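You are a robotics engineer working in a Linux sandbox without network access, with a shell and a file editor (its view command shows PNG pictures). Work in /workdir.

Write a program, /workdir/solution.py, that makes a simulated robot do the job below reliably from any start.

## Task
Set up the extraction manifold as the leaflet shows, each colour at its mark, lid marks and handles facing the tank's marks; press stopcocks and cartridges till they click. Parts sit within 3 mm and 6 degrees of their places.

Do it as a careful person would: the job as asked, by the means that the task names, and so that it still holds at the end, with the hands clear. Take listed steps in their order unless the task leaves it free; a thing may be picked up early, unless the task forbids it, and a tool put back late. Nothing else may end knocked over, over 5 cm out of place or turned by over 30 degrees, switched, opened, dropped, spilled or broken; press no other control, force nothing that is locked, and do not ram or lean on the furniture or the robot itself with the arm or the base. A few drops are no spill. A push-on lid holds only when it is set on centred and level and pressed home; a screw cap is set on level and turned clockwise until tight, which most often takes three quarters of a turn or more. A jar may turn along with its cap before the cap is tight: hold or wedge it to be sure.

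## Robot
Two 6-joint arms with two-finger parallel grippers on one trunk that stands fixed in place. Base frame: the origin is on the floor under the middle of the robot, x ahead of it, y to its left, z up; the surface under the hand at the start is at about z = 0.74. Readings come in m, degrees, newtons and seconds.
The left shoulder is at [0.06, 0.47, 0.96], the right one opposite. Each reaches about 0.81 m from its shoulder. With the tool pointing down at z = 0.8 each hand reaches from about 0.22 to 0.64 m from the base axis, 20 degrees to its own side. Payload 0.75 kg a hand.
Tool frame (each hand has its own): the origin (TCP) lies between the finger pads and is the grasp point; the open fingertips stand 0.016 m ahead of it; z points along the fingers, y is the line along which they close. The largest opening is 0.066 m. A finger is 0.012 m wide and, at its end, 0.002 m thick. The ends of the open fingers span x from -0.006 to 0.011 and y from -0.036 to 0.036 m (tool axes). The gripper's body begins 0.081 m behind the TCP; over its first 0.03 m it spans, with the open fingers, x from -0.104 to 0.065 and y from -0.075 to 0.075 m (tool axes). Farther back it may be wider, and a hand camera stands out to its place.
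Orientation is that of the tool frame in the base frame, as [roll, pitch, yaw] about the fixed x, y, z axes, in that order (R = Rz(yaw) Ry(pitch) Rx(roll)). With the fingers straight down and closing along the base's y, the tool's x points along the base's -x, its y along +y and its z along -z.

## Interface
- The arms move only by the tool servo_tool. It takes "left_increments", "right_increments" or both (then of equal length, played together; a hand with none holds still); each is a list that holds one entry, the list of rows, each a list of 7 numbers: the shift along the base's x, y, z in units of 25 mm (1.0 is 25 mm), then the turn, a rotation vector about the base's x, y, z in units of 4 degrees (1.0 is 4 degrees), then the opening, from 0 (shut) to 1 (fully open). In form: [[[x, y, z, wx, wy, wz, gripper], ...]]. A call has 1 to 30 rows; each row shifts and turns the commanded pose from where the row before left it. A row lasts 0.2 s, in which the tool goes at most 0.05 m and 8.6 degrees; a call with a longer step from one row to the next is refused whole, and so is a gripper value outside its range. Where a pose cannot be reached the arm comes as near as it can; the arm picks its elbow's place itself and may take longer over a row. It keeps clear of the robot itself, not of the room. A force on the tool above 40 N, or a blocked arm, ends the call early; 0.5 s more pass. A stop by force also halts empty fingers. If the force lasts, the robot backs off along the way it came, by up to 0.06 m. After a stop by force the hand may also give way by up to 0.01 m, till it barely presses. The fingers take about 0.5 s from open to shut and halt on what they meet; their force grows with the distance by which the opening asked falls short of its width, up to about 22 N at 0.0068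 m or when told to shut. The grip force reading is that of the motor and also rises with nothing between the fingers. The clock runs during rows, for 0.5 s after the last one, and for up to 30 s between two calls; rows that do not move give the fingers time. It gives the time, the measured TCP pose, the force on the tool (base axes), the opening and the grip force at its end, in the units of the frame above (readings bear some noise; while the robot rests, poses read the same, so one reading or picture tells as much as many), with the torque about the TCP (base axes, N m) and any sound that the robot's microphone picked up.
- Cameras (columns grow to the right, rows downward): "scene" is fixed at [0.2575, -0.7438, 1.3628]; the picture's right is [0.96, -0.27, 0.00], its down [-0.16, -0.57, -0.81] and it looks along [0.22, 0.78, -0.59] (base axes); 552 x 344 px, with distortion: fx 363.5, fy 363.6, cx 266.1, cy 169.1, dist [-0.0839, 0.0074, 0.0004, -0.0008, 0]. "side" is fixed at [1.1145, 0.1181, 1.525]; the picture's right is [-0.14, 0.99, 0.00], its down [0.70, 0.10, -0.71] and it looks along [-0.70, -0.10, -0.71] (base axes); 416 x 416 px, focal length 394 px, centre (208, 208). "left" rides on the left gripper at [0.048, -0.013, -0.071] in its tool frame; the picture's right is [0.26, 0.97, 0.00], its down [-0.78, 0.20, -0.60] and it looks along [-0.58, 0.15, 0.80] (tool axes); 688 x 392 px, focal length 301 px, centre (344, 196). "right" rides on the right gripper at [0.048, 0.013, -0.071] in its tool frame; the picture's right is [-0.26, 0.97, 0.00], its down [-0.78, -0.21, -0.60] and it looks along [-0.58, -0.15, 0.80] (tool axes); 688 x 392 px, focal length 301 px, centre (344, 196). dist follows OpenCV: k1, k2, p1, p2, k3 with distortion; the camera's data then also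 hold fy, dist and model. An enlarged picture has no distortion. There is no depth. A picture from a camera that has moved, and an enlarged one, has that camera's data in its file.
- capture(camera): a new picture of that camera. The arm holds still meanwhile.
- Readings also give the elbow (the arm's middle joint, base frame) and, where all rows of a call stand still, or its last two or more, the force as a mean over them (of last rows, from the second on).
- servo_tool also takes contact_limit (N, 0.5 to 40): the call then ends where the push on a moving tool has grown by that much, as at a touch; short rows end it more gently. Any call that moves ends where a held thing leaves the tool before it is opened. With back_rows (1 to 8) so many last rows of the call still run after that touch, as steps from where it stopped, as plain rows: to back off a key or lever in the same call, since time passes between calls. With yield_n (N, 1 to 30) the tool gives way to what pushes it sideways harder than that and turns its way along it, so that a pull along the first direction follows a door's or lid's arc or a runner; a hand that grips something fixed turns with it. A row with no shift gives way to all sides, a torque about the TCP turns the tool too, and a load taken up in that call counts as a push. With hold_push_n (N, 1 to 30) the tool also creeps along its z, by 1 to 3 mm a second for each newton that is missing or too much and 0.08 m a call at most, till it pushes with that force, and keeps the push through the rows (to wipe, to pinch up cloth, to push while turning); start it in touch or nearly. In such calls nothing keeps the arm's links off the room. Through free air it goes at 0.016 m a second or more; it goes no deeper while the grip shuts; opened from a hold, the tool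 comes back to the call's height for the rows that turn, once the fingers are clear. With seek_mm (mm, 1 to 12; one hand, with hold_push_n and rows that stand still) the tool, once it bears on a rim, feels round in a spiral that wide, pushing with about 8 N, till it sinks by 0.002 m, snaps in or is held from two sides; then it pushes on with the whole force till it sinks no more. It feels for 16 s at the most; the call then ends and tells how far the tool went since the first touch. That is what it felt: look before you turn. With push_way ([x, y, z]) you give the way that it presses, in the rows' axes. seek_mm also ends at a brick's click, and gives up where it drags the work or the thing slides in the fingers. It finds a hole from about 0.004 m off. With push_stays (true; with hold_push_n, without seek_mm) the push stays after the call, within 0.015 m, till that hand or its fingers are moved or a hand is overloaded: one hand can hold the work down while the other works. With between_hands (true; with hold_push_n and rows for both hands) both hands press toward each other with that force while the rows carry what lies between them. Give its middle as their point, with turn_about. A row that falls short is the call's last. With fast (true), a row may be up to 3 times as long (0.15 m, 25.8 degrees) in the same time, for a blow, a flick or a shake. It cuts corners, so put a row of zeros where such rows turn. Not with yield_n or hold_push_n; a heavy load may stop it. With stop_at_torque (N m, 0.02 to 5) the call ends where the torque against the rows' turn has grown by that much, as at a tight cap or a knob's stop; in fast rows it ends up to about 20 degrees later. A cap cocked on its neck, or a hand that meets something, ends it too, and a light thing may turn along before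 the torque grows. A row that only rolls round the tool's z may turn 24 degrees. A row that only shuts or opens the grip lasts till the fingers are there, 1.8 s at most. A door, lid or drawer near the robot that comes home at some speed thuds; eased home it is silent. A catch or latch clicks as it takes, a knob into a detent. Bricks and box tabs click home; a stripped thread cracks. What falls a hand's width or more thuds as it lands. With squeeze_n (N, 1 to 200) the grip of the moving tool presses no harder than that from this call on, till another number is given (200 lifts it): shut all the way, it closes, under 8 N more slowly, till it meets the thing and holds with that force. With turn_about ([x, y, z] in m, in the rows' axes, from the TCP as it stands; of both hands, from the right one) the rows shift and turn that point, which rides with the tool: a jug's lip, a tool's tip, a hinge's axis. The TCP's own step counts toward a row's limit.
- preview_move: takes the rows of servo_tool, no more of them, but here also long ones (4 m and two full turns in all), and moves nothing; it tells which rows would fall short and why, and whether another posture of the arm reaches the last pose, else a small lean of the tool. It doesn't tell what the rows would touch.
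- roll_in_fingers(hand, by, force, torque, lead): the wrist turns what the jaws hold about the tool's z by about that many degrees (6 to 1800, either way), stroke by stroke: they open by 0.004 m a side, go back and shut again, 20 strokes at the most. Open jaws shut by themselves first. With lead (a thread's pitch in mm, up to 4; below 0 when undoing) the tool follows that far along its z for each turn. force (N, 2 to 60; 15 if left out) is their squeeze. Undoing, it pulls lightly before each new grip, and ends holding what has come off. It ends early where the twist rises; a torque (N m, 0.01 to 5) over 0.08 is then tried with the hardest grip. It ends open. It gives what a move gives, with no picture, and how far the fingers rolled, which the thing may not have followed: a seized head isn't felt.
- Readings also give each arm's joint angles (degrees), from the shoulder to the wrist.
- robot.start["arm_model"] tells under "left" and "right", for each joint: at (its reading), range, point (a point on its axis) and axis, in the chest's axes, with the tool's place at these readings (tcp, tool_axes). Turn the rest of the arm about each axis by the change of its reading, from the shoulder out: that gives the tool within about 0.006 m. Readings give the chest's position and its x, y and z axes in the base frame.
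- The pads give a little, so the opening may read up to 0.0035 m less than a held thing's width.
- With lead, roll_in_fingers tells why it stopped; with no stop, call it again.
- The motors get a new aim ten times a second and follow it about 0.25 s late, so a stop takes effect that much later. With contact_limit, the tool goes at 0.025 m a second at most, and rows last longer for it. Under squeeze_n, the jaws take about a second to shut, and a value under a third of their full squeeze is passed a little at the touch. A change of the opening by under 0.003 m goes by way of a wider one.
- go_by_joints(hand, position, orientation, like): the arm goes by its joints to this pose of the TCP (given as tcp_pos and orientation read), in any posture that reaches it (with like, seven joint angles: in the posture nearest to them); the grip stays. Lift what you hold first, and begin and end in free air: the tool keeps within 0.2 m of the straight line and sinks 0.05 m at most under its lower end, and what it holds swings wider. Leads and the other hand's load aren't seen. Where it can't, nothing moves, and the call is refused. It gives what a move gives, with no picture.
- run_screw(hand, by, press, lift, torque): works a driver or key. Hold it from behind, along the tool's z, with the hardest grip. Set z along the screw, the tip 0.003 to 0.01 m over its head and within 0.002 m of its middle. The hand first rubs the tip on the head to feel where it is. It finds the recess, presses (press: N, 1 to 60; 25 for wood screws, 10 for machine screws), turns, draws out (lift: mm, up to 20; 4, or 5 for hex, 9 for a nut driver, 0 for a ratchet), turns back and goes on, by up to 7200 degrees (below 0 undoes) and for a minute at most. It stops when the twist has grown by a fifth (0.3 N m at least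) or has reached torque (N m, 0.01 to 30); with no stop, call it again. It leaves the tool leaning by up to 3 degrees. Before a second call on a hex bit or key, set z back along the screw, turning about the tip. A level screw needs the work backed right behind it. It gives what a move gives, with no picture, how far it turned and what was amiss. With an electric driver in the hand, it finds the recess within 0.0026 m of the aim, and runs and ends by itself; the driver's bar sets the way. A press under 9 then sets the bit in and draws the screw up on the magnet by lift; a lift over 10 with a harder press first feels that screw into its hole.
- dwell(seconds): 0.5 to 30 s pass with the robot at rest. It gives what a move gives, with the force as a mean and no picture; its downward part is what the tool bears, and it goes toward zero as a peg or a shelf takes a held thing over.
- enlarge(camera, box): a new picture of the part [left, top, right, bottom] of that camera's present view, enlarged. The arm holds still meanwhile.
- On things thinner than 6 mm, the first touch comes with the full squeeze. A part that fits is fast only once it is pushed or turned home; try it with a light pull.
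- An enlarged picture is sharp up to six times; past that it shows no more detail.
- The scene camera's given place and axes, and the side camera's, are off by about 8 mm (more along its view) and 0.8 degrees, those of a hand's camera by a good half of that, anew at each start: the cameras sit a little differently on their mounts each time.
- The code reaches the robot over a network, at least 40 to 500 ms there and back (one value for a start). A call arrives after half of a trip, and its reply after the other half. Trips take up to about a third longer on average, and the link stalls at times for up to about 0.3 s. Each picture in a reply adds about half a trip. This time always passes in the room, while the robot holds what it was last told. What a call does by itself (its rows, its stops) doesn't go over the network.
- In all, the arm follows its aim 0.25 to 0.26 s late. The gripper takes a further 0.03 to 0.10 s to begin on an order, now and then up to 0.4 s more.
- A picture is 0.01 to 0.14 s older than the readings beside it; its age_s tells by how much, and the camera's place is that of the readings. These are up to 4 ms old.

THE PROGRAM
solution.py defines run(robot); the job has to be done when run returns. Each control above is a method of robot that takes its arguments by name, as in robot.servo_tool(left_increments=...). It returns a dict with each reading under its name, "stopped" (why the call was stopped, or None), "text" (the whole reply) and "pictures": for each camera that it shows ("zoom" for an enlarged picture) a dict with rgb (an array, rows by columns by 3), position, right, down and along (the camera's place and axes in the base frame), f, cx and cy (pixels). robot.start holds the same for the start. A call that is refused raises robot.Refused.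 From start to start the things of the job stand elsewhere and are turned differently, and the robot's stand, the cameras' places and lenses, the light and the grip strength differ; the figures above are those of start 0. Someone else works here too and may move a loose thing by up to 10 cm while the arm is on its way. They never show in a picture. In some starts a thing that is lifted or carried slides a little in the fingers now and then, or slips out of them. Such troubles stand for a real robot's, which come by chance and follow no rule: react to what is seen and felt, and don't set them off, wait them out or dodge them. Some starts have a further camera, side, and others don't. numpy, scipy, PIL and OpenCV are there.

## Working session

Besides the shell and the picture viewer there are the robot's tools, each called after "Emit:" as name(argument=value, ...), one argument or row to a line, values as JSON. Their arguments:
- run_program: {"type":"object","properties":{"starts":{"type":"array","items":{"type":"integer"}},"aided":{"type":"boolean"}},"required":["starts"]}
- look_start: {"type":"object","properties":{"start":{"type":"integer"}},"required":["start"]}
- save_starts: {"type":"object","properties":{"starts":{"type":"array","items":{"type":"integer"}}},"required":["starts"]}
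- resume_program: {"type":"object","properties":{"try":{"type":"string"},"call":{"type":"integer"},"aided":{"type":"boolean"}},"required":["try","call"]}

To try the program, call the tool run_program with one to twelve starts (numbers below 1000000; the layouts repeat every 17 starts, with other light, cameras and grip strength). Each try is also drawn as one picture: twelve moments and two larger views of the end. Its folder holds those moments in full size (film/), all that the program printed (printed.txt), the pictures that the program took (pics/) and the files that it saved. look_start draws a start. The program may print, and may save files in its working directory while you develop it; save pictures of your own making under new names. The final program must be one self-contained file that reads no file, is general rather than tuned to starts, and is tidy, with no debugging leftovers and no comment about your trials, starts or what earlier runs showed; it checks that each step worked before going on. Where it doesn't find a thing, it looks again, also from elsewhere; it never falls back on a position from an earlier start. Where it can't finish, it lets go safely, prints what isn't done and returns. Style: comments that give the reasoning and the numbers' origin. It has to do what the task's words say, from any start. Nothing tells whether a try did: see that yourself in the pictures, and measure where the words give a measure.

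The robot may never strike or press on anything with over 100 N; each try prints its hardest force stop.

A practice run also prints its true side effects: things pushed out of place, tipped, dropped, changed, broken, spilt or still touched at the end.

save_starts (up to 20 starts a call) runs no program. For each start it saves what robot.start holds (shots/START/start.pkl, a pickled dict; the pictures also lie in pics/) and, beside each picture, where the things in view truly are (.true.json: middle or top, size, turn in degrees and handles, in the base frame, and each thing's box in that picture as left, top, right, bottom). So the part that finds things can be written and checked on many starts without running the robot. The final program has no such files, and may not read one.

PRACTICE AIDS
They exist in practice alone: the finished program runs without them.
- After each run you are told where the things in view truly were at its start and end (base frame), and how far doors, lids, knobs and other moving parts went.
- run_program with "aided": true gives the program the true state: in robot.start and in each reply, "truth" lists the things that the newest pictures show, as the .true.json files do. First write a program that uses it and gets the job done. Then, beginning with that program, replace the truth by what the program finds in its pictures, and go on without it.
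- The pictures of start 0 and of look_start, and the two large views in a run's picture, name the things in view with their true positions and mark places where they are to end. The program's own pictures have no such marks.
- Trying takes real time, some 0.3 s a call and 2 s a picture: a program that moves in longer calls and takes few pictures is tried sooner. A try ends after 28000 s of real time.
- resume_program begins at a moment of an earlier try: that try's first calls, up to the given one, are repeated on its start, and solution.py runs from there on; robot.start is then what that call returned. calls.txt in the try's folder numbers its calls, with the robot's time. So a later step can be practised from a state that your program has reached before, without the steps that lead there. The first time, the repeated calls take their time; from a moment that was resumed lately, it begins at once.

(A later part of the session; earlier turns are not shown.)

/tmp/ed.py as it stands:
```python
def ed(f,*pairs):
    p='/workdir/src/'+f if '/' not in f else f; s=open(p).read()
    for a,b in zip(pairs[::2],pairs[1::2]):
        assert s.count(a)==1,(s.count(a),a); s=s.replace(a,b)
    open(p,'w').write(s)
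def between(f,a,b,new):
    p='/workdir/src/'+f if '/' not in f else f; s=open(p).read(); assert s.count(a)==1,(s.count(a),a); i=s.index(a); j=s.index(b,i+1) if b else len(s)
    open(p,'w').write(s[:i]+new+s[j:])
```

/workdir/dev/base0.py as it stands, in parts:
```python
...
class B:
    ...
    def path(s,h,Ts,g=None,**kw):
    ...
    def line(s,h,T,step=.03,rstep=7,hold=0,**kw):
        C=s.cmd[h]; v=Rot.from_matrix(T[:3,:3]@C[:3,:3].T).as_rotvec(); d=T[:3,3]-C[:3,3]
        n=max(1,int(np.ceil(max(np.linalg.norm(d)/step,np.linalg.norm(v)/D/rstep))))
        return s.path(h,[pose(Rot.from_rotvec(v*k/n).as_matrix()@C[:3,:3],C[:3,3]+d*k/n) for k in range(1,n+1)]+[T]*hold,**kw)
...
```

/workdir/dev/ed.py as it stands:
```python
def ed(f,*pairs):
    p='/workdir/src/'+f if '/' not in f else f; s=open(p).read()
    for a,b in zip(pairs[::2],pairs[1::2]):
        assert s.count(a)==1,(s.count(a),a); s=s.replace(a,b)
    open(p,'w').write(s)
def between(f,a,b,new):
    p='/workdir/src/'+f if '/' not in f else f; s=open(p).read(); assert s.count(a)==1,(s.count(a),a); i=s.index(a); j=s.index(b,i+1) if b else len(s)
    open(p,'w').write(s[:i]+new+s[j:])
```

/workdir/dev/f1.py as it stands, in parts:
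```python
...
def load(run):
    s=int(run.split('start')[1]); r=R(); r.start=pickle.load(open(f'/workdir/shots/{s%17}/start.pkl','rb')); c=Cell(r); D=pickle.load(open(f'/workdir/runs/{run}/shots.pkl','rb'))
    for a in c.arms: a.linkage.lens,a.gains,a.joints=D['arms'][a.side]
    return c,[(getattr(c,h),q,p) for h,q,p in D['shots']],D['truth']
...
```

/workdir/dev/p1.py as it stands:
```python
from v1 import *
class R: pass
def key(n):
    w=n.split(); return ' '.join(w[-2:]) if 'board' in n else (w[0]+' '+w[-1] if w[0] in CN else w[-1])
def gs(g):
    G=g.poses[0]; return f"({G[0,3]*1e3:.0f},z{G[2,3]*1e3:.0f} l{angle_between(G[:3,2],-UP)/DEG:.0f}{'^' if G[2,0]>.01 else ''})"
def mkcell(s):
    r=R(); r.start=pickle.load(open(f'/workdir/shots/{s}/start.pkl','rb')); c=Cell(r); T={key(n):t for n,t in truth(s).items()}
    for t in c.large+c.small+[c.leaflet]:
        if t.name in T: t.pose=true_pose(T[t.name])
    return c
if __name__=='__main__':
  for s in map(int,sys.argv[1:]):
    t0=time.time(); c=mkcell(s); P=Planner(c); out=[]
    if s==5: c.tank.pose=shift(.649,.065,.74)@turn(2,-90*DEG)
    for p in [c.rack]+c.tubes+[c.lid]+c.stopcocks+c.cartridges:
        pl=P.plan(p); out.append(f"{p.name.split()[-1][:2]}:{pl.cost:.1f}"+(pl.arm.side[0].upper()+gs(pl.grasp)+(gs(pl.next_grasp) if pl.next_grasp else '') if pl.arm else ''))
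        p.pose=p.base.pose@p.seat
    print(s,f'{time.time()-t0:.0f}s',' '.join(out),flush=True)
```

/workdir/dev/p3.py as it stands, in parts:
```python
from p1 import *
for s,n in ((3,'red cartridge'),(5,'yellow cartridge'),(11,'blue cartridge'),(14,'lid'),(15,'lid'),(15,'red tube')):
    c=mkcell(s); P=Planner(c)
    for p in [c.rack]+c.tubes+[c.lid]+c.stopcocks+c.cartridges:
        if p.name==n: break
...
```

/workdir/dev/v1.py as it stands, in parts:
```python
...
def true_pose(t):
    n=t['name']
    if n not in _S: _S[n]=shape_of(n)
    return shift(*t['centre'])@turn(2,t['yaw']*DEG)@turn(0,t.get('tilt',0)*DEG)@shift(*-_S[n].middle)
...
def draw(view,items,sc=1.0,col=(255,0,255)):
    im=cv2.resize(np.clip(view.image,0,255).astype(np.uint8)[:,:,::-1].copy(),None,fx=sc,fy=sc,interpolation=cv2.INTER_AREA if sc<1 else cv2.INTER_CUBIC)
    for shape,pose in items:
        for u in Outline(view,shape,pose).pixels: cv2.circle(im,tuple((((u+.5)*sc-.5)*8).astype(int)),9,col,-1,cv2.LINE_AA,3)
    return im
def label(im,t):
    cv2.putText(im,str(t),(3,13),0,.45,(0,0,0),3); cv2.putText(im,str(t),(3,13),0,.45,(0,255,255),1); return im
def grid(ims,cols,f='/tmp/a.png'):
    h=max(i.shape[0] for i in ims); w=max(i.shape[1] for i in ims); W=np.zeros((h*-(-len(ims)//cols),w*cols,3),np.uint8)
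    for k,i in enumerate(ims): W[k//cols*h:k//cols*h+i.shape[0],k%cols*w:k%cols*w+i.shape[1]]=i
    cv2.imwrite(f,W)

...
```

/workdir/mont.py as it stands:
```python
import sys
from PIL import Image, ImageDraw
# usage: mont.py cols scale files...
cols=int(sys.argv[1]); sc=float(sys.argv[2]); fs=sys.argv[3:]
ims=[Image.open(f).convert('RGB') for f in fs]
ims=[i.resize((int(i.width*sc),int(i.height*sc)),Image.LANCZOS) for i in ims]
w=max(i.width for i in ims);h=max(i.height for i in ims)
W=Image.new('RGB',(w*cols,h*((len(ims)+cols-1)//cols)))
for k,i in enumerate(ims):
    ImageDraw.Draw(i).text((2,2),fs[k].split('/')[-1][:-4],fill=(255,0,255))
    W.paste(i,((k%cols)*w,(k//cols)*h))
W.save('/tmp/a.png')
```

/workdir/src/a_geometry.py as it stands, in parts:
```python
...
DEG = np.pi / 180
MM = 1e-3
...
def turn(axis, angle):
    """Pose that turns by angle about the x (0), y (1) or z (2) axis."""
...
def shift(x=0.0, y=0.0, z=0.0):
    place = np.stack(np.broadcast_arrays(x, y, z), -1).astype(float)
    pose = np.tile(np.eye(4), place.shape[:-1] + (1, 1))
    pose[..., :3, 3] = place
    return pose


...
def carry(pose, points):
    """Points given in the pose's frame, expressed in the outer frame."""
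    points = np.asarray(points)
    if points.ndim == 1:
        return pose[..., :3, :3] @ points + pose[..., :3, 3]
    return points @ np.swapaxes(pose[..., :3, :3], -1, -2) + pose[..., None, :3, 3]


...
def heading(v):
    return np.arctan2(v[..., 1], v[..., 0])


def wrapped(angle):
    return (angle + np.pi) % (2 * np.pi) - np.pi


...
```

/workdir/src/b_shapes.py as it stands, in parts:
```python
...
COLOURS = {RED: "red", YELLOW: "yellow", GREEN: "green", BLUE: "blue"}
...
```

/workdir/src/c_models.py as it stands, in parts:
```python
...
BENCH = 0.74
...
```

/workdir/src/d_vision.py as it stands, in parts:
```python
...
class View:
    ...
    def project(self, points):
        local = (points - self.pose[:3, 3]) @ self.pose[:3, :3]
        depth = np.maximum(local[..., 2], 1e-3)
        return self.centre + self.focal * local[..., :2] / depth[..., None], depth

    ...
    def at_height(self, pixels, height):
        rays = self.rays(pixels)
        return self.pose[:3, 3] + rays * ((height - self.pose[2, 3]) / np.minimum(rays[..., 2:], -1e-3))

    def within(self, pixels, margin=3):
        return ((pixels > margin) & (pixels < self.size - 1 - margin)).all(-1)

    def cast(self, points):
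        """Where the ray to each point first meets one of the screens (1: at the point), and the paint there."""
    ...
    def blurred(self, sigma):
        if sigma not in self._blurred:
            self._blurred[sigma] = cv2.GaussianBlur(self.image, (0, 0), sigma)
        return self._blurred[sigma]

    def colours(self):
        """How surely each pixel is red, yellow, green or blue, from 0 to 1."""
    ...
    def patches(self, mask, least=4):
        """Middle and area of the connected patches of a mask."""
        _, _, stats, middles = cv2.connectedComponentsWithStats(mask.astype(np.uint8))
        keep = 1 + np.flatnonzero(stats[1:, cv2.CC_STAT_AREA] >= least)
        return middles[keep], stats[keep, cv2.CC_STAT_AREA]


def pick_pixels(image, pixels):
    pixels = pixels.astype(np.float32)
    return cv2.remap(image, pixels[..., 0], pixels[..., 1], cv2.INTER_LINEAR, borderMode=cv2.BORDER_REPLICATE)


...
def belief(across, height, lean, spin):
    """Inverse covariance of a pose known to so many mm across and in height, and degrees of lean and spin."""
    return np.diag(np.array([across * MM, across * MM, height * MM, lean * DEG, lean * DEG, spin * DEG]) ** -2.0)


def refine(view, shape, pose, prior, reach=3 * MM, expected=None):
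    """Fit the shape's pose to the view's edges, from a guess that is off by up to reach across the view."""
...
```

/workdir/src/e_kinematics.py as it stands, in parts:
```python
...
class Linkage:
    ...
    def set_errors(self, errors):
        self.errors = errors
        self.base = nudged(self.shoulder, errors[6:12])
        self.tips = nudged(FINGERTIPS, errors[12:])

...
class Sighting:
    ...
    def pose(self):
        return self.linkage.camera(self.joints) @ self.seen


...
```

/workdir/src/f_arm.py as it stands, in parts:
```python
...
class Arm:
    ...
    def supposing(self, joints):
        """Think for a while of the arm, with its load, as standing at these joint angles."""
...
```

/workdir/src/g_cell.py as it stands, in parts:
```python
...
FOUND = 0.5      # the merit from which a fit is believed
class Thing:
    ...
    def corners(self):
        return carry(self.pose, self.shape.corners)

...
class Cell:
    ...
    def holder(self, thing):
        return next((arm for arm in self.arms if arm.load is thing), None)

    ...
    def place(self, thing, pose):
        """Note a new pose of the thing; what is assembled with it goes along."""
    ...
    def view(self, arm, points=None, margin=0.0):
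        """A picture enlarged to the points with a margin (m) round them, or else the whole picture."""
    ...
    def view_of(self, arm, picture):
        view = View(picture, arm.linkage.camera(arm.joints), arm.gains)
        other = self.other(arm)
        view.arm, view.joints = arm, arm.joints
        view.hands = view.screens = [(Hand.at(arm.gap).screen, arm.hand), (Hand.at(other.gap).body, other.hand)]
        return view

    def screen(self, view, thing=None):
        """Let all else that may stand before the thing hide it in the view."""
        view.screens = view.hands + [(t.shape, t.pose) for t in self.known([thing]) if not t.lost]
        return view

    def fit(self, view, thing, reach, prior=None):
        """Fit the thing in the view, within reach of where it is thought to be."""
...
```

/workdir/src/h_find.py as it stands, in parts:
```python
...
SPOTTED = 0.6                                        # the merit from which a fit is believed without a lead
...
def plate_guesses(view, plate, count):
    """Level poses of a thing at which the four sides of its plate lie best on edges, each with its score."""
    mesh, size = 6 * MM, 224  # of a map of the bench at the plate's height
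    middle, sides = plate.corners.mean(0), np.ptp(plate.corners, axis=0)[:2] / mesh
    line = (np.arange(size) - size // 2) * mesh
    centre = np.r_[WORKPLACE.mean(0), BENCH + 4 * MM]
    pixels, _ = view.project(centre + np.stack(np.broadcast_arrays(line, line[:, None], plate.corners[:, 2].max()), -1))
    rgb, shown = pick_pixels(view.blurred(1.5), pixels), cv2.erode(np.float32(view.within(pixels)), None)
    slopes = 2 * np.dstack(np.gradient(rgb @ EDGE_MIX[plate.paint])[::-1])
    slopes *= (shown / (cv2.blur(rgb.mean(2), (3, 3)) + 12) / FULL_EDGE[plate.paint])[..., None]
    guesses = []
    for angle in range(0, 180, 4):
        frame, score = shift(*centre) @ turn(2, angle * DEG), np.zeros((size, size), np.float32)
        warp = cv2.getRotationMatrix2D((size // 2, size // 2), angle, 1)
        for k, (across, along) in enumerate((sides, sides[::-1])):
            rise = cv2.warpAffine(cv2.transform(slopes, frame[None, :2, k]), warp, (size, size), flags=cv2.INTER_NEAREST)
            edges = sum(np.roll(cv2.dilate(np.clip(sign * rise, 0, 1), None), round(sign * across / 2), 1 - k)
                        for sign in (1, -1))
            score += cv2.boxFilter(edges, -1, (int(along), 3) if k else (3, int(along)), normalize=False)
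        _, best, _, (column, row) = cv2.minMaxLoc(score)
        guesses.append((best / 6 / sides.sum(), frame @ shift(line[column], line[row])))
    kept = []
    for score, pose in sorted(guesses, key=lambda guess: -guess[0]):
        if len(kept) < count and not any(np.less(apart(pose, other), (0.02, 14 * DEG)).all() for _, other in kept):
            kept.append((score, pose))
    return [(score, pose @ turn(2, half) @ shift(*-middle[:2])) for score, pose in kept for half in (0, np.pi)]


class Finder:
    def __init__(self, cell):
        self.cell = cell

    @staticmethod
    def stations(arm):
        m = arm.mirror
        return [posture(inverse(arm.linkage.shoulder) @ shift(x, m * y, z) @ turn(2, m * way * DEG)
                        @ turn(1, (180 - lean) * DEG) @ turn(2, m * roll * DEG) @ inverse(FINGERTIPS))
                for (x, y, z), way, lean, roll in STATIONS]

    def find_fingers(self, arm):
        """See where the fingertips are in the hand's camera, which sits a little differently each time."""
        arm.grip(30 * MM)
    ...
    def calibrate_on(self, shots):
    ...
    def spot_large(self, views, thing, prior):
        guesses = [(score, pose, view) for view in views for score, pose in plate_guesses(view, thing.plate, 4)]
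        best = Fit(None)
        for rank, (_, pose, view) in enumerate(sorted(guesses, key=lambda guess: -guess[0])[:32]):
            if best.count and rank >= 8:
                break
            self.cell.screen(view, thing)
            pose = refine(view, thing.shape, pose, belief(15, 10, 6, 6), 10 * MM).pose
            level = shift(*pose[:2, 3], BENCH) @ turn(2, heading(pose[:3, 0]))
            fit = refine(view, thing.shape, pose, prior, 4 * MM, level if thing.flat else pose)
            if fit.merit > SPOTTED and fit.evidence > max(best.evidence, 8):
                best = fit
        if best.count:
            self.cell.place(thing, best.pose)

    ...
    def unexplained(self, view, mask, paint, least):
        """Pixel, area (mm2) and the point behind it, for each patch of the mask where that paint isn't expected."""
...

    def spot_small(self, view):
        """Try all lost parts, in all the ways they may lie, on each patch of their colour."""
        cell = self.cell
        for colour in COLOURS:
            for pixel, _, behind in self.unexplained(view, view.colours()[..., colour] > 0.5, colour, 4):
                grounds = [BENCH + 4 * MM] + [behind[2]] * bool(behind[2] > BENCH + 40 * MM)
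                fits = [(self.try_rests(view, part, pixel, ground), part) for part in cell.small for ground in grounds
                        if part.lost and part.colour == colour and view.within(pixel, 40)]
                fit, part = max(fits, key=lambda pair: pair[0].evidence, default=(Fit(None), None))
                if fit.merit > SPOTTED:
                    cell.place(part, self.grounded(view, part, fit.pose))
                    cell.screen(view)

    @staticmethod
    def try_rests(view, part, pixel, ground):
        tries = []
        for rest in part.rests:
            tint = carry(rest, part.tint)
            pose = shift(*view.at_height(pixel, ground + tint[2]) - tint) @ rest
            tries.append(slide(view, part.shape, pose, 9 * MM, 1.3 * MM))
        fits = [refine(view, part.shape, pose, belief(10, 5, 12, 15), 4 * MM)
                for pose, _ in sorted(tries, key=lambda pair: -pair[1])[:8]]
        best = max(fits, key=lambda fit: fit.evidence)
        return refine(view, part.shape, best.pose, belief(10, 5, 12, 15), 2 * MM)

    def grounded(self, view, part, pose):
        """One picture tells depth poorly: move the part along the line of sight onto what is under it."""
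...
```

```bash
cd /workdir; for s in 0 2 3 9 14 15; do echo "== $s"; grep -E "calibrated" runs/014_start$s/log.txt; grep END runs/014_start$s/log.txt | cut -d' ' -f4- | awk '{printf "%s; ", $0}' | sed 's/ yaw [^;]*//g; s/err //g; s/tilt/t/g; s/cartridge/ca/g; s/stopcock/st/g'; echo; done; free -m
```

```text
== 0
95s c42 calibrated 26.2 [array([-0.1, 0.5, -0.5, -0.4, -0.5, 2.7]), array([-0.7, 0.3, -0.3, 1.6, 0.3, -0.1])]
tank [90.9 61.5 -0.1] t 0.0/0; lid [2.4 -1.1 1.4] t 0.6/0; rack [2.3 -0.7 1.8] t 0.5/0; tube board [1.5 -0.8 -0. ] t 0.0/0; ca board [-1. -2.1 -0. ] t 0.1/0; leaflet ; red tube [80.8 -333.8 -40. ] t 88.6/0; yellow tube [0.8 -489.2 -39.5] t 92.1/0; green tube [2. -0.9 0.2] t 0.7/0; blue tube [2.3 -0.5 0.2] t 1.1/0; red st [1.2 -3.4 0.3] t 125.2/124; yellow st [0.5 0.5 -0.1] t 123.3/124; green st [-0.7 -1.8 0. ] t 123.9/124; blue st [-0.6 -1.2 0. ] t 123.9/124; red ca [-72.1 321.2 35.6] t 4.0/88; yellow ca [-26.9 451.8 35.6] t 1.3/88; green ca [0.2 -2.9 -0.1] t 88.0/88; blue ca [1.2 -3. -0.1] t 88.0/88; 
== 2
88s c42 calibrated 25.7 [array([-0.4, 0.4, -0.7, -0. , -1.2, 4.1]), array([0.6, -0.2, 0.2, -3.3, -0.8, 2.5])]
tank [4.9 -4.8 0.8] t 0.1/0; lid [7. -4.8 -0.2] t 0.2/0; rack [7.7 -3.5 -0.5] t 10.0/10; tube board [6.8 -4.3 -0.4] t 0.1/0; ca board [2.7 -4.6 -0.3] t 0.1/0; leaflet ; red tube [6.2 -3.7 -0.1] t 1.1/0; yellow tube [6.8 -3.7 -0.1] t 1.2/0; green tube [6. -3.9 -0.1] t 0.7/0; blue tube [6.4 -3.7 -0.1] t 1.1/0; red st [2.9 -4. 0.1] t 124.2/124; yellow st [4.7 -3.4 0.1] t 124.1/124; green st [3.3 -4.4 0.2] t 124.8/124; blue st [5.5 -5.6 0.4] t 126.0/124; red ca [1.5 -5.6 -0.1] t 88.1/88; yellow ca [2.3 -4.7 -0.1] t 87.6/88; green ca [1.6 -5.8 0.1] t 80.5/80; blue ca [2.3 -3.7 -0.1] t 88.0/88; 
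== 3
101s c42 calibrated 24.1 [array([-0. , 0.1, -0.1, -2.8, -2.9, -3.2]), array([-1.4, -0.3, -0.1, 2.8, 0.7, -0.3])]
tank [-3.7 -76.1 0.2] t 0.0/0; lid [7.6 -7.8 0.7] t 0.3/0; rack [4.1 -5.3 1.3] t 2.2/2; tube board [7.5 -7. 0. ] t 0.1/0; ca board [-1.2 -6.3 -0. ] t 0.1/0; leaflet ; red tube [6.8 -6.2 0.3] t 0.8/0; yellow tube [7.8 -5.9 0.3] t 1.1/0; green tube [6.4 -6.6 0.2] t 0.4/0; blue tube [7.3 -6. 0.3] t 1.1/0; red st [-2.6 -6.5 0.1] t 124.3/124; yellow st [-3.6 -7.5 -0.1] t 123.2/124; green st [-2.7 -7.4 1.3] t 131.1/124; blue st [-1.2 -8.1 -0.1] t 90.0/90; red ca [1. -8.7 -0.1] t 87.9/88; yellow ca [-0.1 -5.3 0.2] t 87.4/88; green ca [4.8 -5.6 -6. ] t 90.0/90; blue ca [-2.2 -4.6 -0.1] t 88.1/88; 
== 9
84s c42 calibrated 30.3 [array([0.1, 0. , 0.1, -1.8, -1.8, 0.3]), array([-0.1, 0.1, -0.3, -0.6, 0.8, -2.1])]
tank [2.7 -4.8 0.7] t 0.1/0; lid [5.1 -4.6 -0.5] t 0.2/0; rack [2.5 -3.4 -0.3] t 0.1/0; tube board [5. -4.4 -0.3] t 0.1/0; ca board [0.5 -4.2 -0.3] t 0.1/0; leaflet ; red tube [4.1 -3.7 0.1] t 1.2/0; yellow tube [4.8 -3.9 0.1] t 1.2/0; green tube [4. -3.9 0. ] t 0.7/0; blue tube [4.4 -3.8 0.1] t 1.3/0; red st [-1.1 -7.6 3.6] t 24.2/90; yellow st [1.1 -4.6 0.4] t 40.7/41; green st [1.1 -5.5 0.1] t 124.0/124; blue st [0.8 -3.5 -0. ] t 123.7/124; red ca [1.9 -3.5 0.2] t 88.7/88; yellow ca [0. -4.5 -0. ] t 88.3/88; green ca [0.3 -3.6 0.2] t 88.6/88; blue ca [2.1 -3.9 -0. ] t 88.3/88; 
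== 14
104s c42 calibrated 22.0 [array([0.1, -0.1, -0.1, 0.7, 0.6, 1.2]), array([0.7, -0.2, -0.2, -1.6, -0.9, -4.3])]
tank [0.7 2.6 0.8] t 0.1/0; lid [0.2 1.9 -0.2] t 0.5/0; rack [-1.1 3. -0.3] t 0.1/0; tube board [-1.1 2.9 -0.4] t 0.1/0; ca board [2.3 2.9 -0.4] t 0.1/0; leaflet ; red tube [-1.1 2.7 -0.1] t 1.1/0; yellow tube [-1.8 2.7 -0. ] t 1.4/0; green tube [-0.7 2.5 -0.1] t 0.9/0; blue tube [-1.5 2.6 -0.1] t 1.1/0; red st [2.6 2.8 0.4] t 40.7/41; yellow st [1.7 2.2 0.1] t 124.2/124; green st [2.8 2.7 0.2] t 124.9/124; blue st [0.2 2.6 -0.2] t 121.9/124; red ca [1.1 1.8 0.1] t 88.5/88; yellow ca [2.1 2.6 -0.1] t 88.2/88; green ca [3.1 1.8 -0.1] t 88.0/88; blue ca [2.8 3.6 -0.1] t 87.9/88; 
== 15
97s c42 calibrated 27.6 [array([0.6, -0.3, -0.1, -1.2, 2.1, -2.6]), array([0.1, 0.1, -0. , 0.9, -0.1, -4.5])]
tank LOST; lid [-4.1 1.9 0.5] t 0.2/0; rack [-4.2 1.4 0.7] t 0.3/0; tube board [-3.9 1.4 0. ] t 0.1/0; ca board [-0.2 1.7 -0.1] t 0.1/0; leaflet [-0.6 16.8 -0.1] t 0.0/0; red tube [102. -300.8 -40. ] t 91.4/0; yellow tube [147.8 -789.8 -38.3] t 86.3/0; green tube [-3.2 0.5 0.2] t 0.2/0; blue tube [61.8 -771.5 -31.7] t 76.6/0; red st [1.5 2.5 0.8] t 40.5/41; yellow st [-0.1 1. 0.2] t 124.8/124; green st [1.1 4.3 -0. ] t 123.6/124; blue st [-1. 1.1 0.2] t 125.0/124; red ca [-54.8 299.1 35.7] t 1.0/88; yellow ca [-140.4 783.8 28.7] t 0.7/87; green ca [-0.2 1.6 -0.1] t 88.2/88; blue ca [-67.1 767.5 32.7] t 0.7/80; 
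               total        used        free      shared  buff/cache   available
Mem:            3984         359        3429          13         420        3625
Swap:              0           0           0
```

```bash
cd /workdir; grep -v -E "END|grip" runs/014_start0/log.txt | cut -c1-130 | head -50; echo; grep -E "tank" runs/014_start{3,15}/log.txt | cut -c1-150; cat dev/f1.py
```

```text
95s c42 FOUND tank err [84.1 16.3 10.8] tilt 10.2/0 yaw 67.0/8.0
95s c42 FOUND lid err [-2.2 5.1 -5.1] tilt 1.6/0 yaw -87.7/-90.0
95s c42 FOUND rack err [-7. 8.6 0.3] tilt 1.1/0 yaw 93.1/-89.0
95s c42 FOUND tube board err [3.8 5.8 0.4] tilt 0.5/0 yaw 92.9/-90.0
95s c42 FOUND cartridge board err [15.9 4.2 -6.6] tilt 1.0/0 yaw -86.9/-89.0
95s c42 FOUND tank err [321.9 212.6 8.9] tilt 2.4/0 yaw -13.7/8.0
95s c42 FOUND leaflet 
95s c42 calibrated 26.2 [array([-0.1, 0.5, -0.5, -0.4, -0.5, 2.7]), array([-0.7, 0.3, -0.3, 1.6, 0.3, -0.1])]
95s c44 v1 rests yellow stopcock m0.37 n62 err [219.6 240.6 7.5] tilt 175.5/124 yaw -98.2/-25.0
95s c44 v2 rests yellow tube m0.33 n28 err [187.6 -324.8 -36.9] tilt 89.7/0 yaw -132.0/-90.0
95s c44 v3 rests blue tube m0.32 n32 err [49.4 -296.8 -39. ] tilt 93.3/0 yaw 94.0/-90.0
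95s c44 v4 rests blue stopcock m0.34 n69 err [110.2 382.4 -7.4] tilt 91.1/124 yaw -171.8/57.0
95s c45 v5 rests red stopcock m0.76 n69 err [4.7 -8. -3.2] tilt 125.2/124 yaw 175.0/176.0
95s c45 FOUND red stopcock err [1.2 -3.4 0.3] tilt 125.2/124 yaw 175.0/176.0
95s c45 v6 rests green tube m0.76 n26 err [238.9 -481. -39.4] tilt 87.0/0 yaw -91.1/-90.0
95s c45 v7 rests green stopcock m0.38 n65 err [-39.1 33.7 2.7] tilt 80.4/124 yaw 109.9/136.0
95s c45 v8 rests green cartridge m0.85 n77 err [-0.2 -2.3 0.2] tilt 88.0/88 yaw -88.5/-88.0
95s c45 FOUND green cartridge err [0.2 -2.9 -0.1] tilt 88.0/88 yaw -88.5/-88.0
95s c45 v9 rests blue tube m0.75 n28 err [176.3 -476. -45.2] tilt 88.8/0 yaw -179.0/-90.0
95s c45 v10 rests blue stopcock m0.30 n64 err [194.1 245.5 3.7] tilt 86.2/124 yaw -114.1/57.0
95s c45 v11 rests blue cartridge m0.84 n84 err [1.3 -3.1 -0.2] tilt 88.0/88 yaw -179.7/-179.0
95s c45 FOUND blue cartridge err [1.2 -3. -0.1] tilt 88.0/88 yaw -179.7/-179.0
95s c46 v12 rests red tube m0.75 n24 err [-0.1 0.8 4.9] tilt 0.9/0 yaw 0.0/-90.0
95s c46 v13 rests red cartridge m0.62 n62 err [-76.5 324.1 45. ] tilt 4.0/88 yaw 0.1/-178.0
95s c46 FOUND red cartridge err [-72.1 321.2 35.6] tilt 4.0/88 yaw 0.1/-178.0
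95s c46 v14 rests yellow tube m0.75 n24 err [0.5 0. 4.6] tilt 1.1/0 yaw 0.0/-90.0
95s c46 v15 rests yellow stopcock m0.44 n28 err [108.8 520. 6.7] tilt 114.8/124 yaw 78.8/-25.0
95s c46 v16 rests yellow cartridge m0.62 n54 err [-31.9 452.5 46.1] tilt 1.3/88 yaw 0.0/-47.0
95s c46 FOUND yellow cartridge err [-26.9 451.8 35.6] tilt 1.3/88 yaw 0.0/-47.0
95s c46 v17 rests blue stopcock m0.40 n55 err [-26.5 654.7 11. ] tilt 104.4/124 yaw 170.3/57.0
95s c46 v18 rests blue stopcock m0.35 n77 err [-31.4 642.2 22.8] tilt 105.1/124 yaw 168.7/57.0
95s c46 v19 rests blue tube m0.76 n26 err [0. 0.4 5. ] tilt 1.1/0 yaw 0.0/-90.0
95s c46 v20 rests blue stopcock m0.47 n28 err [59.3 673.4 6.8] tilt 113.6/124 yaw 66.6/57.0
95s c46 FOUND blue tube err [2.3 -0.5 0.2] tilt 1.1/0 yaw 0.0/-90.0
95s c47 v21 rests blue stopcock m0.40 n57 err [-29. 698.7 16.2] tilt 34.9/124 yaw -27.4/57.0
95s c47 v22 rests blue stopcock m0.38 n64 err [-22.2 692.4 0.6] tilt 114.5/124 yaw 166.4/57.0
95s c47 v23 rests blue stopcock m0.43 n59 err [-29.6 679.9 19.3] tilt 38.3/124 yaw -19.8/57.0
95s c48 v24 rests green tube m0.67 n28 err [-0.3 1.2 5. ] tilt 0.7/0 yaw 0.0/-90.0
95s c48 v25 rests green stopcock m0.34 n52 err [-198.7 484.6 3.2] tilt 91.6/124 yaw 115.6/136.0
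95s c48 FOUND green tube err [2. -0.9 0.2] tilt 0.7/0 yaw 0.0/-90.0
95s c50 v26 rests red tube m0.69 n26 err [83.1 -337.9 -43.6] tilt 88.6/0 yaw -178.2/-90.0
95s c50 FOUND red tube err [80.8 -333.8 -40. ] tilt 88.6/0 yaw -178.2/-90.0
95s c50 v27 rests blue stopcock m0.32 n63 err [104.9 393.5 -1.9] tilt 113.8/124 yaw 81.0/57.0
95s c53 v28 rests yellow tube m0.40 n18 err [118.5 -342.9 -1.3] tilt 8.0/0 yaw -0.3/-90.0
95s c53 v29 rests yellow stopcock m0.46 n40 err [231.7 249.9 11.4] tilt 5.0/124 yaw 91.1/-25.0
95s c54 v30 rests blue stopcock m0.84 n63 err [-0.7 -1.2 0.2] tilt 123.9/124 yaw 56.9/57.0
95s c54 FOUND blue stopcock err [-0.6 -1.2 0. ] tilt 123.9/124 yaw 56.9/57.0
95s c57 v31 rests yellow stopcock m0.86 n76 err [-0.9 -2.1 4.5] tilt 123.3/124 yaw -25.0/-25.0
95s c57 FOUND yellow stopcock err [0.5 0.5 -0.1] tilt 123.3/124 yaw -25.0/-25.0
149s c66 v32 rests yellow tube m0.33 n37 err [159.9 -313.7 -39.1] tilt 89.3/0 yaw 149.5/-90.0

runs/014_start3/log.txt:101s c42 FOUND tank err [-3.9 -58.9 -3.2] tilt 10.3/0 yaw -67.5/-90.0
runs/014_start3/log.txt:176s c69 FOUND tank err [-3.7 -76.1 0.2] tilt 0.0/0 yaw -67.5/-90.0
runs/014_start3/log.txt:176s c69 END tank err [-3.7 -76.1 0.2] tilt 0.0/0 yaw -67.5/-90.0
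runs/014_start15/log.txt:287s c125 END tank LOST
from p1 import *
cv2.setNumThreads(1)
def load(run):
    s=int(run.split('start')[1]); r=R(); r.start=pickle.load(open(f'/workdir/shots/{s%17}/start.pkl','rb')); c=Cell(r); D=pickle.load(open(f'/workdir/runs/{run}/shots.pkl','rb'))
    for a in c.arms: a.linkage.lens,a.gains,a.joints=D['arms'][a.side]
    return c,[(getattr(c,h),q,p) for h,q,p in D['shots']],D['truth']
if __name__=='__main__':
  for run in sys.argv[1:]:
    c,shots,T=load(run); t0=time.process_time(); Finder(c).calibrate_on(shots)
    print(run,f'{time.process_time()-t0:.0f}s',*[f"{t.name[:4]} "+('LOST' if t.lost else str(np.r_[(t.middle-T[t.name]['centre'])/MM,wrapped(heading(t.pose[:3,0])-T[t.name]['yaw']*DEG)/DEG].round().astype(int).tolist()) if t.name in T else str(t.middle)) for t in c.large],flush=True)
```

```bash
cd /workdir/dev; cat > f2.py <<'E'
from f1 import *
ims=[]
for run in sys.argv[1:]:
    c,shots,T=load(run); F=Finder(c); P=true_pose(T['tank']); th=c.tank
    views=[]
    for arm,q,p in shots:
        with arm.supposing(q): views.append(c.view_of(arm,p))
    G=[(sc,pose,k) for k,v in enumerate(views) for sc,pose in plate_guesses(v,th.plate,4)]
    G.sort(key=lambda g:-g[0]); print(run,[(round(float(sc),2),k,int(np.linalg.norm((pose-P)[:2,3])*1e3),int(wrapped(heading(pose[:3,0])-heading(P[:3,0]))/DEG)) for sc,pose,k in G[:40:2]])
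    th.pose=P; R=[]
    for k,v in enumerate(views):
        f=c.fit(v,th,50*MM,belief(15,15,3,3)); R.append((f.evidence,k,f))
    print([(k,round(f.merit,2),f.count) for _,k,f in R if f.count])
    for _,k,f in sorted(R,key=lambda r:-r[2].count)[:4]: ims.append(label(draw(views[k],[(th.shape,f.pose)],.7),f'{run} {k} {f.merit:.2f}'))
grid(ims,4)
E
rm -f /tmp/a.png; OPENBLAS_NUM_THREADS=1 python3 f2.py 014_start0 014_start3 014_start15 014_start2
```

```text
014_start0 [(0.8, 1, 30, 8), (0.79, 8, 420, 80), (0.79, 1, 401, 163), (0.78, 9, 271, 116), (0.78, 10, 82, 52), (0.78, 4, 346, 63), (0.77, 3, 458, 36), (0.77, 4, 328, 55), (0.76, 4, 26, 4), (0.76, 5, 628, 40), (0.76, 0, 324, 84), (0.76, 6, 488, 11), (0.75, 3, 395, 160), (0.75, 2, 270, 40), (0.75, 5, 662, 24), (0.75, 9, 452, 24), (0.75, 9, 465, 8), (0.74, 2, 130, 112), (0.74, 11, 592, 124), (0.74, 10, 332, 131)]
[(0, np.float32(0.55), 50), (1, np.float32(0.43), 191), (2, np.float32(0.47), 145), (3, np.float32(0.61), 162), (4, np.float32(0.64), 200), (5, np.float32(0.37), 18), (6, np.float32(0.75), 114), (8, np.float32(0.57), 23), (9, np.float32(0.68), 198), (10, np.float32(0.7), 99), (11, np.float32(0.69), 183), (12, np.float32(0.74), 185), (13, np.float32(0.37), 20), (14, np.float32(0.65), 150)]
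014_start3 [(0.84, 2, 66, 166), (0.83, 8, 413, 178), (0.81, 2, 50, -158), (0.81, 2, 101, 178), (0.8, 0, 463, 174), (0.8, 1, 492, 130), (0.78, 3, 576, -166), (0.78, 3, 288, -142), (0.78, 2, 99, -150), (0.78, 1, 406, 142), (0.77, 14, 35, -178), (0.77, 6, 32, -178), (0.76, 14, 334, -166), (0.76, 6, 53, -173), (0.75, 9, 313, 106), (0.75, 10, 40, -162), (0.75, 14, 350, -162), (0.75, 11, 303, 121), (0.75, 6, 179, -106), (0.75, 14, 308, 178)]
[(0, np.float32(0.71), 39), (1, np.float32(0.2), 200), (2, np.float32(0.49), 42), (3, np.float32(0.6), 199), (4, np.float32(0.51), 173), (5, np.float32(0.14), 170), (6, np.float32(0.72), 183), (8, np.float32(0.43), 98), (9, np.float32(0.33), 239), (10, np.float32(0.53), 84), (11, np.float32(0.64), 188), (12, np.float32(0.56), 190), (13, np.float32(0.36), 41), (14, np.float32(0.75), 187), (15, np.float32(0.26), 30)]
014_start15 [(0.83, 6, 6, -4), (0.82, 3, 6, -4), (0.82, 12, 32, -4), (0.78, 4, 456, -36), (0.78, 4, 466, -23), (0.77, 0, 75, 40), (0.77, 14, 38, -4), (0.77, 4, 405, -51), (0.76, 9, 39, 0), (0.76, 5, 697, -63), (0.76, 11, 129, 36), (0.76, 11, 110, 20), (0.76, 2, 64, 12), (0.75, 11, 88, -8), (0.75, 1, 35, -4), (0.75, 9, 389, 36), (0.74, 13, 106, -23), (0.74, 3, 155, 28), (0.74, 2, 13, 20), (0.74, 13, 152, 20)]
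[(1, np.float32(0.37), 232), (2, np.float32(0.44), 72), (3, np.float32(0.49), 216), (4, np.float32(0.38), 125), (5, np.float32(0.26), 150), (6, np.float32(0.57), 199), (8, np.float32(0.39), 162), (9, np.float32(0.46), 200), (10, np.float32(0.56), 163), (11, np.float32(0.25), 173), (12, np.float32(0.28), 185), (13, np.float32(0.47), 157), (14, np.float32(0.6), 189), (15, np.float32(0.36), 26)]
014_start2 [(0.86, 5, 562, -170), (0.82, 11, 373, 117), (0.81, 1, 356, 138), (0.8, 11, 516, -137), (0.79, 10, 11, 162), (0.79, 2, 63, -158), (0.79, 12, 299, 145), (0.78, 11, 467, -142), (0.78, 1, 352, 134), (0.78, 4, 404, 145), (0.77, 4, 415, 158), (0.77, 9, 389, 106), (0.76, 12, 54, -170), (0.76, 9, 505, 126), (0.76, 4, 39, -173), (0.76, 3, 457, 142), (0.76, 12, 560, -98), (0.76, 10, 81, 145), (0.76, 4, 640, -101), (0.76, 9, 363, 130)]
[(0, np.float32(0.65), 25), (1, np.float32(0.62), 200), (2, np.float32(0.69), 19), (3, np.float32(0.8), 200), (4, np.float32(0.8), 172), (5, np.float32(0.32), 15), (6, np.float32(0.81), 142), (8, np.float32(0.17), 41), (9, np.float32(0.59), 241), (10, np.float32(0.57), 177), (11, np.float32(0.84), 174), (12, np.float32(0.61), 159), (13, np.float32(0.52), 29), (14, np.float32(0.81), 184), (15, np.float32(0.33), 24)]
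```

View /tmp/a.png

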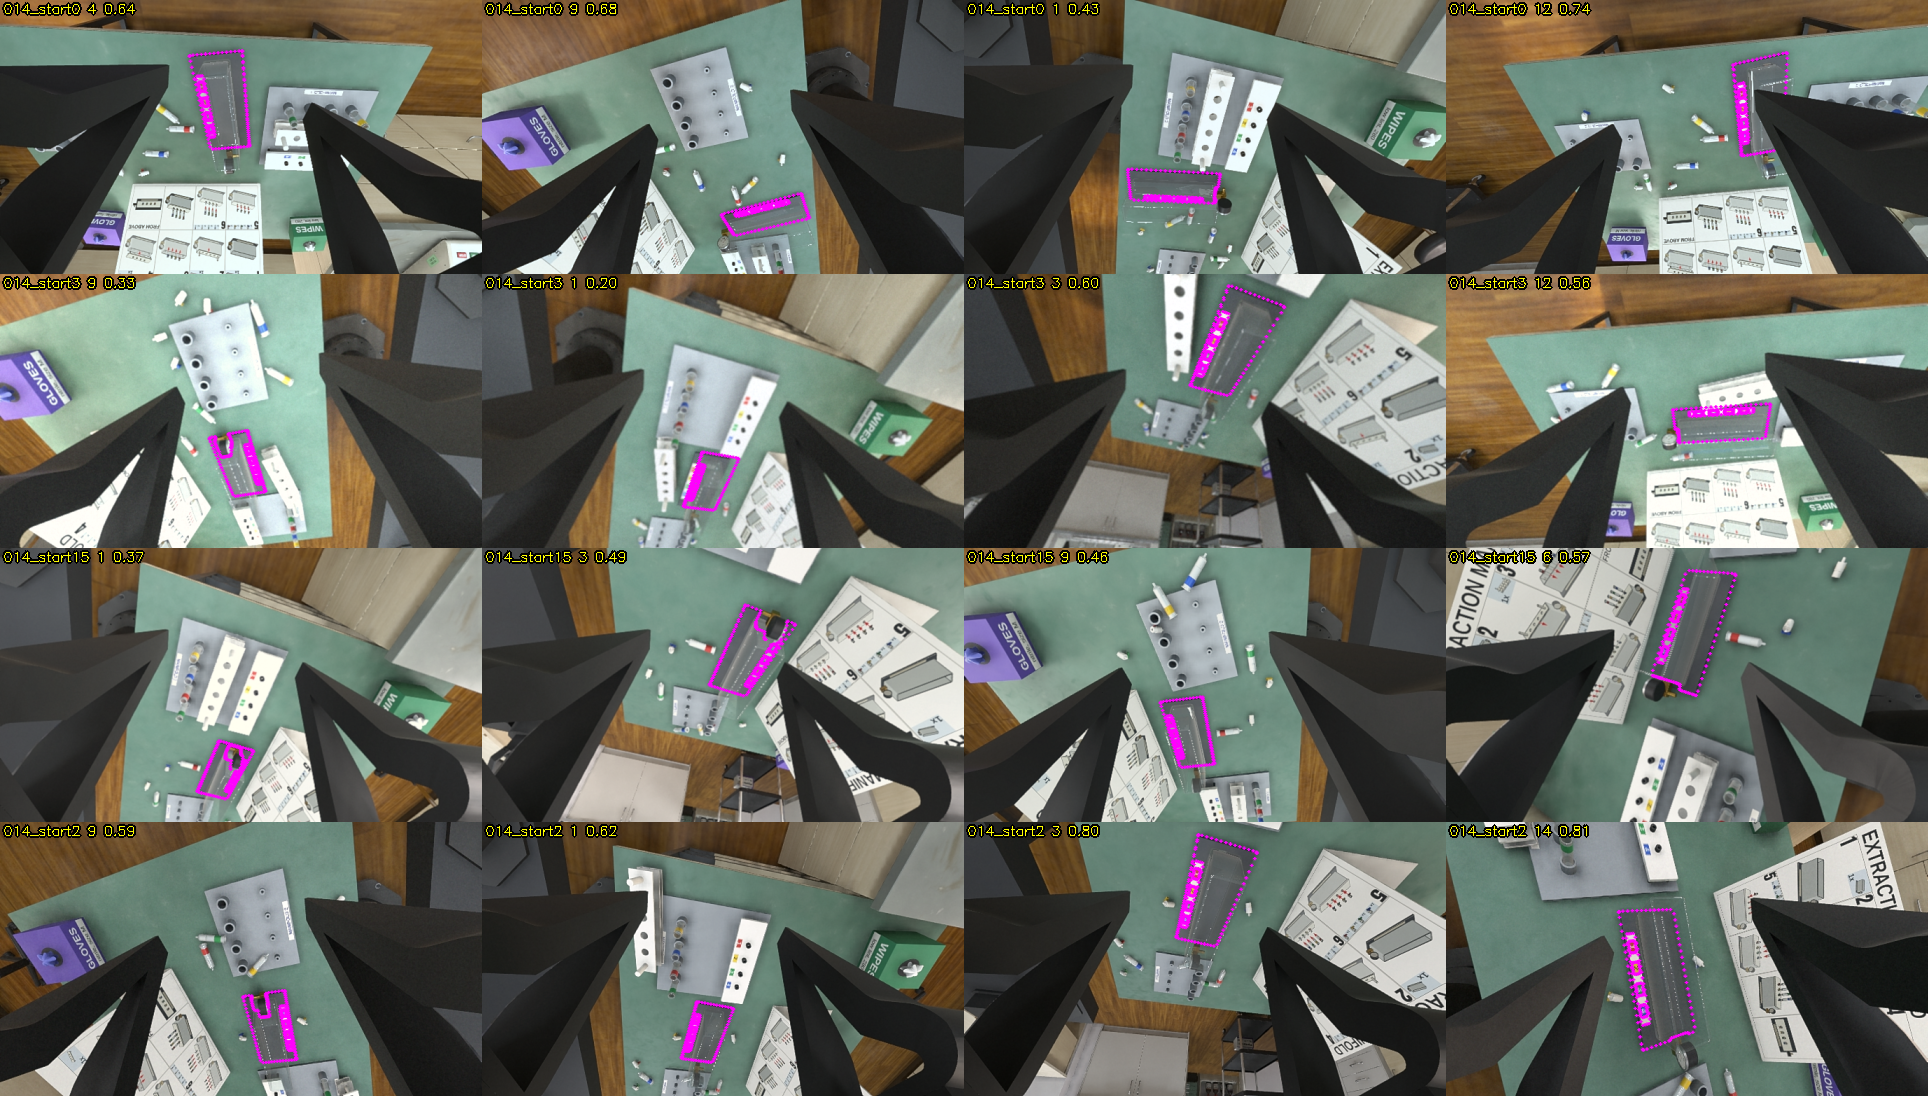

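```bash
cd /workdir/dev; cat > /tmp/e.py <<'E'
from ed import *
ed('h_find.py',
'''    pixels, _ = view.project(centre + np.stack(np.broadcast_arrays(line, line[:, None], plate.corners[:, 2].max()), -1))
    rgb, shown = pick_pixels(view.blurred(1.5), pixels), cv2.erode(np.float32(view.within(pixels)), None)
''','''    points = centre + np.stack(np.broadcast_arrays(line, line[:, None], plate.corners[:, 2].max()), -1)
    pixels, _ = view.project(points)
    unhidden = np.kron(view.cast(points[::2, ::2].reshape(-1, 3))[0].reshape(size // 2, -1) > 0.7, np.ones((2, 2)))
    shown = cv2.erode(np.float32(view.within(pixels) * unhidden), None, iterations=3)
    rgb = pick_pixels(view.blurred(1.5), pixels)
''',
'''(cv2.blur(rgb.mean(2), (3, 3)) + 12) / FULL''','''np.maximum(cv2.blur(rgb.mean(2), (3, 3)), 110) / FULL''',
'''class Finder:
''','''def mark_guesses(view, shape):
    """Level poses at which two of the shape's coloured marks lie on patches of their colours, with scores."""
    marks = {solid.paint: solid.corners.mean(0) for solid in shape.solids if solid.paint in COLOURS}
    spots = {colour: view.at_height(view.patches(view.colours()[..., colour] > 0.5, 8)[0], BENCH + 4 * MM + mark[2])
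             for colour, mark in marks.items()}
    guesses = []
    for a, b in itertools.combinations(marks, 2):
        for p, q in itertools.product(spots[a], spots[b]):
            if abs(np.linalg.norm(q - p) / (marks[b] - marks[a])[0] - 1) < 0.15:
                pose = shift(*(p + q) / 2) @ turn(2, heading(q - p)) @ shift(*-(marks[a] + marks[b]) / 2)
                met = sum((np.linalg.norm(spots[c] - carry(pose, marks[c]), axis=1) < 8 * MM).any() for c in marks)
                if not any(np.abs(pose - other).max() < 0.03 for _, other in guesses):
                    guesses.append((met / 3, pose))
    return guesses


class Finder:
''',
'''        guesses = [(score, pose, view) for view in views for score, pose in plate_guesses(view, thing.plate, 4)]
''','''        views = [self.cell.screen(view, thing) for view in views]
        guesses = [(score, pose, view) for view in views
                   for score, pose in plate_guesses(view, thing.plate, 4) + mark_guesses(view, thing.shape)]
''',
'''            self.cell.screen(view, thing)
            pose = refine''','''            pose = refine''',
'''if fit.merit > SPOTTED and fit.evidence > max(best.evidence, 8):''','''if fit.merit > FOUND and fit.evidence > max(best.evidence, 18):''',
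)
between('h_find.py','    def spot_small(','    @staticmethod\n    def try_rests','''    def spot_small(self, view):
        """Try the loose parts, in all the ways they may lie, on each patch of their colour."""
        cell = self.cell
        loose = [part for part in cell.small if not part.seated and not cell.holder(part)]
        for colour in {part.colour for part in loose if part.lost}:
            for pixel, _, behind in self.unexplained(view, view.colours()[..., colour] > 0.5, colour, 4):
                grounds = [BENCH + 4 * MM] + [behind[2]] * bool(behind[2] > BENCH + 40 * MM)
                fits = [(self.try_rests(cell.screen(view, part), part, pixel, ground), part) for part in loose
                        for ground in grounds if part.colour == colour and view.within(pixel, 40)]
                fits = [(fit, part) for fit, part in fits if fit.merit > SPOTTED]
                if fits:
                    # A tube shows only its band, and that is like a cartridge's; in a cup it is a tube.
                    fit, part = max(fits, key=lambda pair: (self.in_cup(pair[1], pair[0].pose), pair[0].evidence))
                    if part.lost:
                        cell.place(part, self.grounded(view, part, fit.pose))
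                cell.screen(view)

    def in_cup(self, part, pose):
        board = self.cell.boards[0]
        return part in self.cell.tubes and not board.lost and pose[2, 2] > 0.95 and any(
            np.linalg.norm(carry(board.pose @ cup.frame, np.zeros(3))[:2] - pose[:2, 3]) < 15 * MM
            for cup in board.shape.solids if isinstance(cup, Round))

''')
E
python3 - < /tmp/e.py; export OPENBLAS_NUM_THREADS=1; (python3 f1.py 014_start{0,3,15} & python3 f1.py 014_start{2,9,14}; wait)
```

```text
014_start0 25s tank [2, -1, 1, -1] lid [2, -1, -1, 0] rack [2, -1, -1, 179] tube [2, -1, 0, 0] cart [0, -2, 0, -1] leaf [ 0.84 -0.02  0.88]
014_start2 26s tank [5, -5, 1, 0] lid [7, -5, 0, 0] rack [8, -4, -1, 180] tube [7, -4, 0, 0] cart [3, -5, 0, 0] leaf [ 0.8  -0.1   0.87]
014_start9 26s tank [3, -5, 1, 0] lid [5, -5, -1, -1] rack [2, -3, 0, -1] tube [5, -4, 0, 0] cart [0, -4, 0, 0] leaf [ 0.79 -0.03  0.88]
014_start3 27s tank [3, -8, 0, -1] lid [8, -8, 0, -1] rack [4, -5, 1, 179] tube [7, -7, 0, -1] cart [-1, -6, 0, -1] leaf LOST
014_start14 27s tank [1, 3, 1, 0] lid [0, 2, 0, 1] rack [-1, 3, 0, -180] tube [-1, 3, 0, 0] cart [2, 3, 0, 0] leaf LOST
014_start15 28s tank [-3, 3, 0, 0] lid [-5, 2, 0, 0] rack [-5, 1, 0, 1] tube [-5, 1, 0, 0] cart [-1, 2, 0, 1] leaf LOST
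```

```bash
cd /workdir/dev; cat > f3.py <<'E'
from f1 import *
ims=[]
def cal(run):
    c,shots,T=load(run); fn=f'/tmp/cal_{run}.pkl'
    if not os.path.exists(fn):
        Finder(c).calibrate_on(shots); pickle.dump(([a.linkage.errors for a in c.arms],[t.pose for t in c.large]),open(fn,'wb'))
    E,P=pickle.load(open(fn,'rb'))
    for a,e in zip(c.arms,E): a.linkage.set_errors(e)
    for t,p in zip(c.large[:-1],P): t.pose,t.lost=p,False
    views=[]
    for arm,q,p in shots:
        with arm.supposing(q): views.append(c.view_of(arm,p))
    return c,views,T
if __name__=='__main__':
  for run in sys.argv[2:]:
    c,views,T=cal(run); th=c.leaflet
    G=[(sc,pose,k) for k,v in enumerate(views) for sc,pose in plate_guesses(c.screen(v,th),th.plate,4)]
    G.sort(key=lambda g:-g[0]); R=[]
    for rank,(sc,pose,k) in enumerate(G[:32]):
        v=views[k]; pose=refine(v,th.shape,pose,belief(15,10,6,6),10*MM).pose; level=shift(*pose[:2,3],BENCH)@turn(2,heading(pose[:3,0])); f=refine(v,th.shape,pose,th.prior,4*MM,level); R.append((f.evidence,rank,k,f))
    R.sort(key=lambda r:-r[0]); print(run,[f'{e:.0f} r{r} m{f.merit:.2f} n{f.count} {f.pose[:2,3]} {heading(f.pose[:3,0])/DEG:.0f}' for e,r,k,f in R[:4]])
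    for e,r,k,f in R[:2]: ims.append(label(draw(views[k],[(th.shape,f.pose)],.6),f'{run} {k} {f.merit:.2f}'))
  grid(ims,2,f'/tmp/{sys.argv[1]}.png')
E
export OPENBLAS_NUM_THREADS=1; (python3 f3.py b 014_start{0,3,15} & python3 f3.py c 014_start{2,9,14}; wait); cd ..; rm -f /tmp/a.png; python3 mont.py 2 1 /tmp/b.png /tmp/c.png
```

```text
014_start2 ['39 r25 m0.75 n96 [ 0.81 -0.1 ] -88', '19 r17 m0.74 n39 [ 0.8 -0.1] -88', '17 r19 m0.68 n42 [ 0.81 -0.1 ] -87', '17 r7 m0.74 n31 [ 0.8  -0.09] -87']
014_start9 ['21 r21 m0.66 n59 [ 0.79 -0.03] -88', '16 r1 m0.69 n37 [ 0.79 -0.04] -88', '14 r5 m0.60 n47 [ 0.79 -0.03] -88', '10 r31 m0.49 n62 [ 1.03 -0.2 ] -10']
014_start14 ['15 r5 m0.70 n32 [ 0.8  -0.01] -92', '14 r9 m0.56 n58 [ 1.17 -0.24] -11', '13 r13 m0.58 n47 [ 0.79 -0.03] -92', '12 r1 m0.60 n39 [ 0.8  -0.05] -92']
014_start0 ['22 r15 m0.69 n57 [ 0.84 -0.02] -87', '17 r11 m0.65 n46 [ 0.84 -0.02] -87', '12 r3 m0.64 n28 [ 0.85 -0.07] -87', '10 r23 m0.59 n29 [0.85 0.02] -87']
014_start3 ['16 r25 m0.65 n44 [ 0.84 -0.07] -87', '15 r23 m0.67 n37 [ 0.84 -0.07] -87', '15 r11 m0.68 n33 [ 0.84 -0.09] -87', '13 r27 m0.61 n38 [ 0.84 -0.07] -87']
014_start15 ['14 r3 m0.67 n34 [ 0.77 -0.06] -90', '11 r15 m0.52 n55 [ 1.13 -0.26] -12', '11 r23 m0.52 n55 [ 1.13 -0.26] -12', '11 r13 m0.57 n34 [ 0.77 -0.07] -90']
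```

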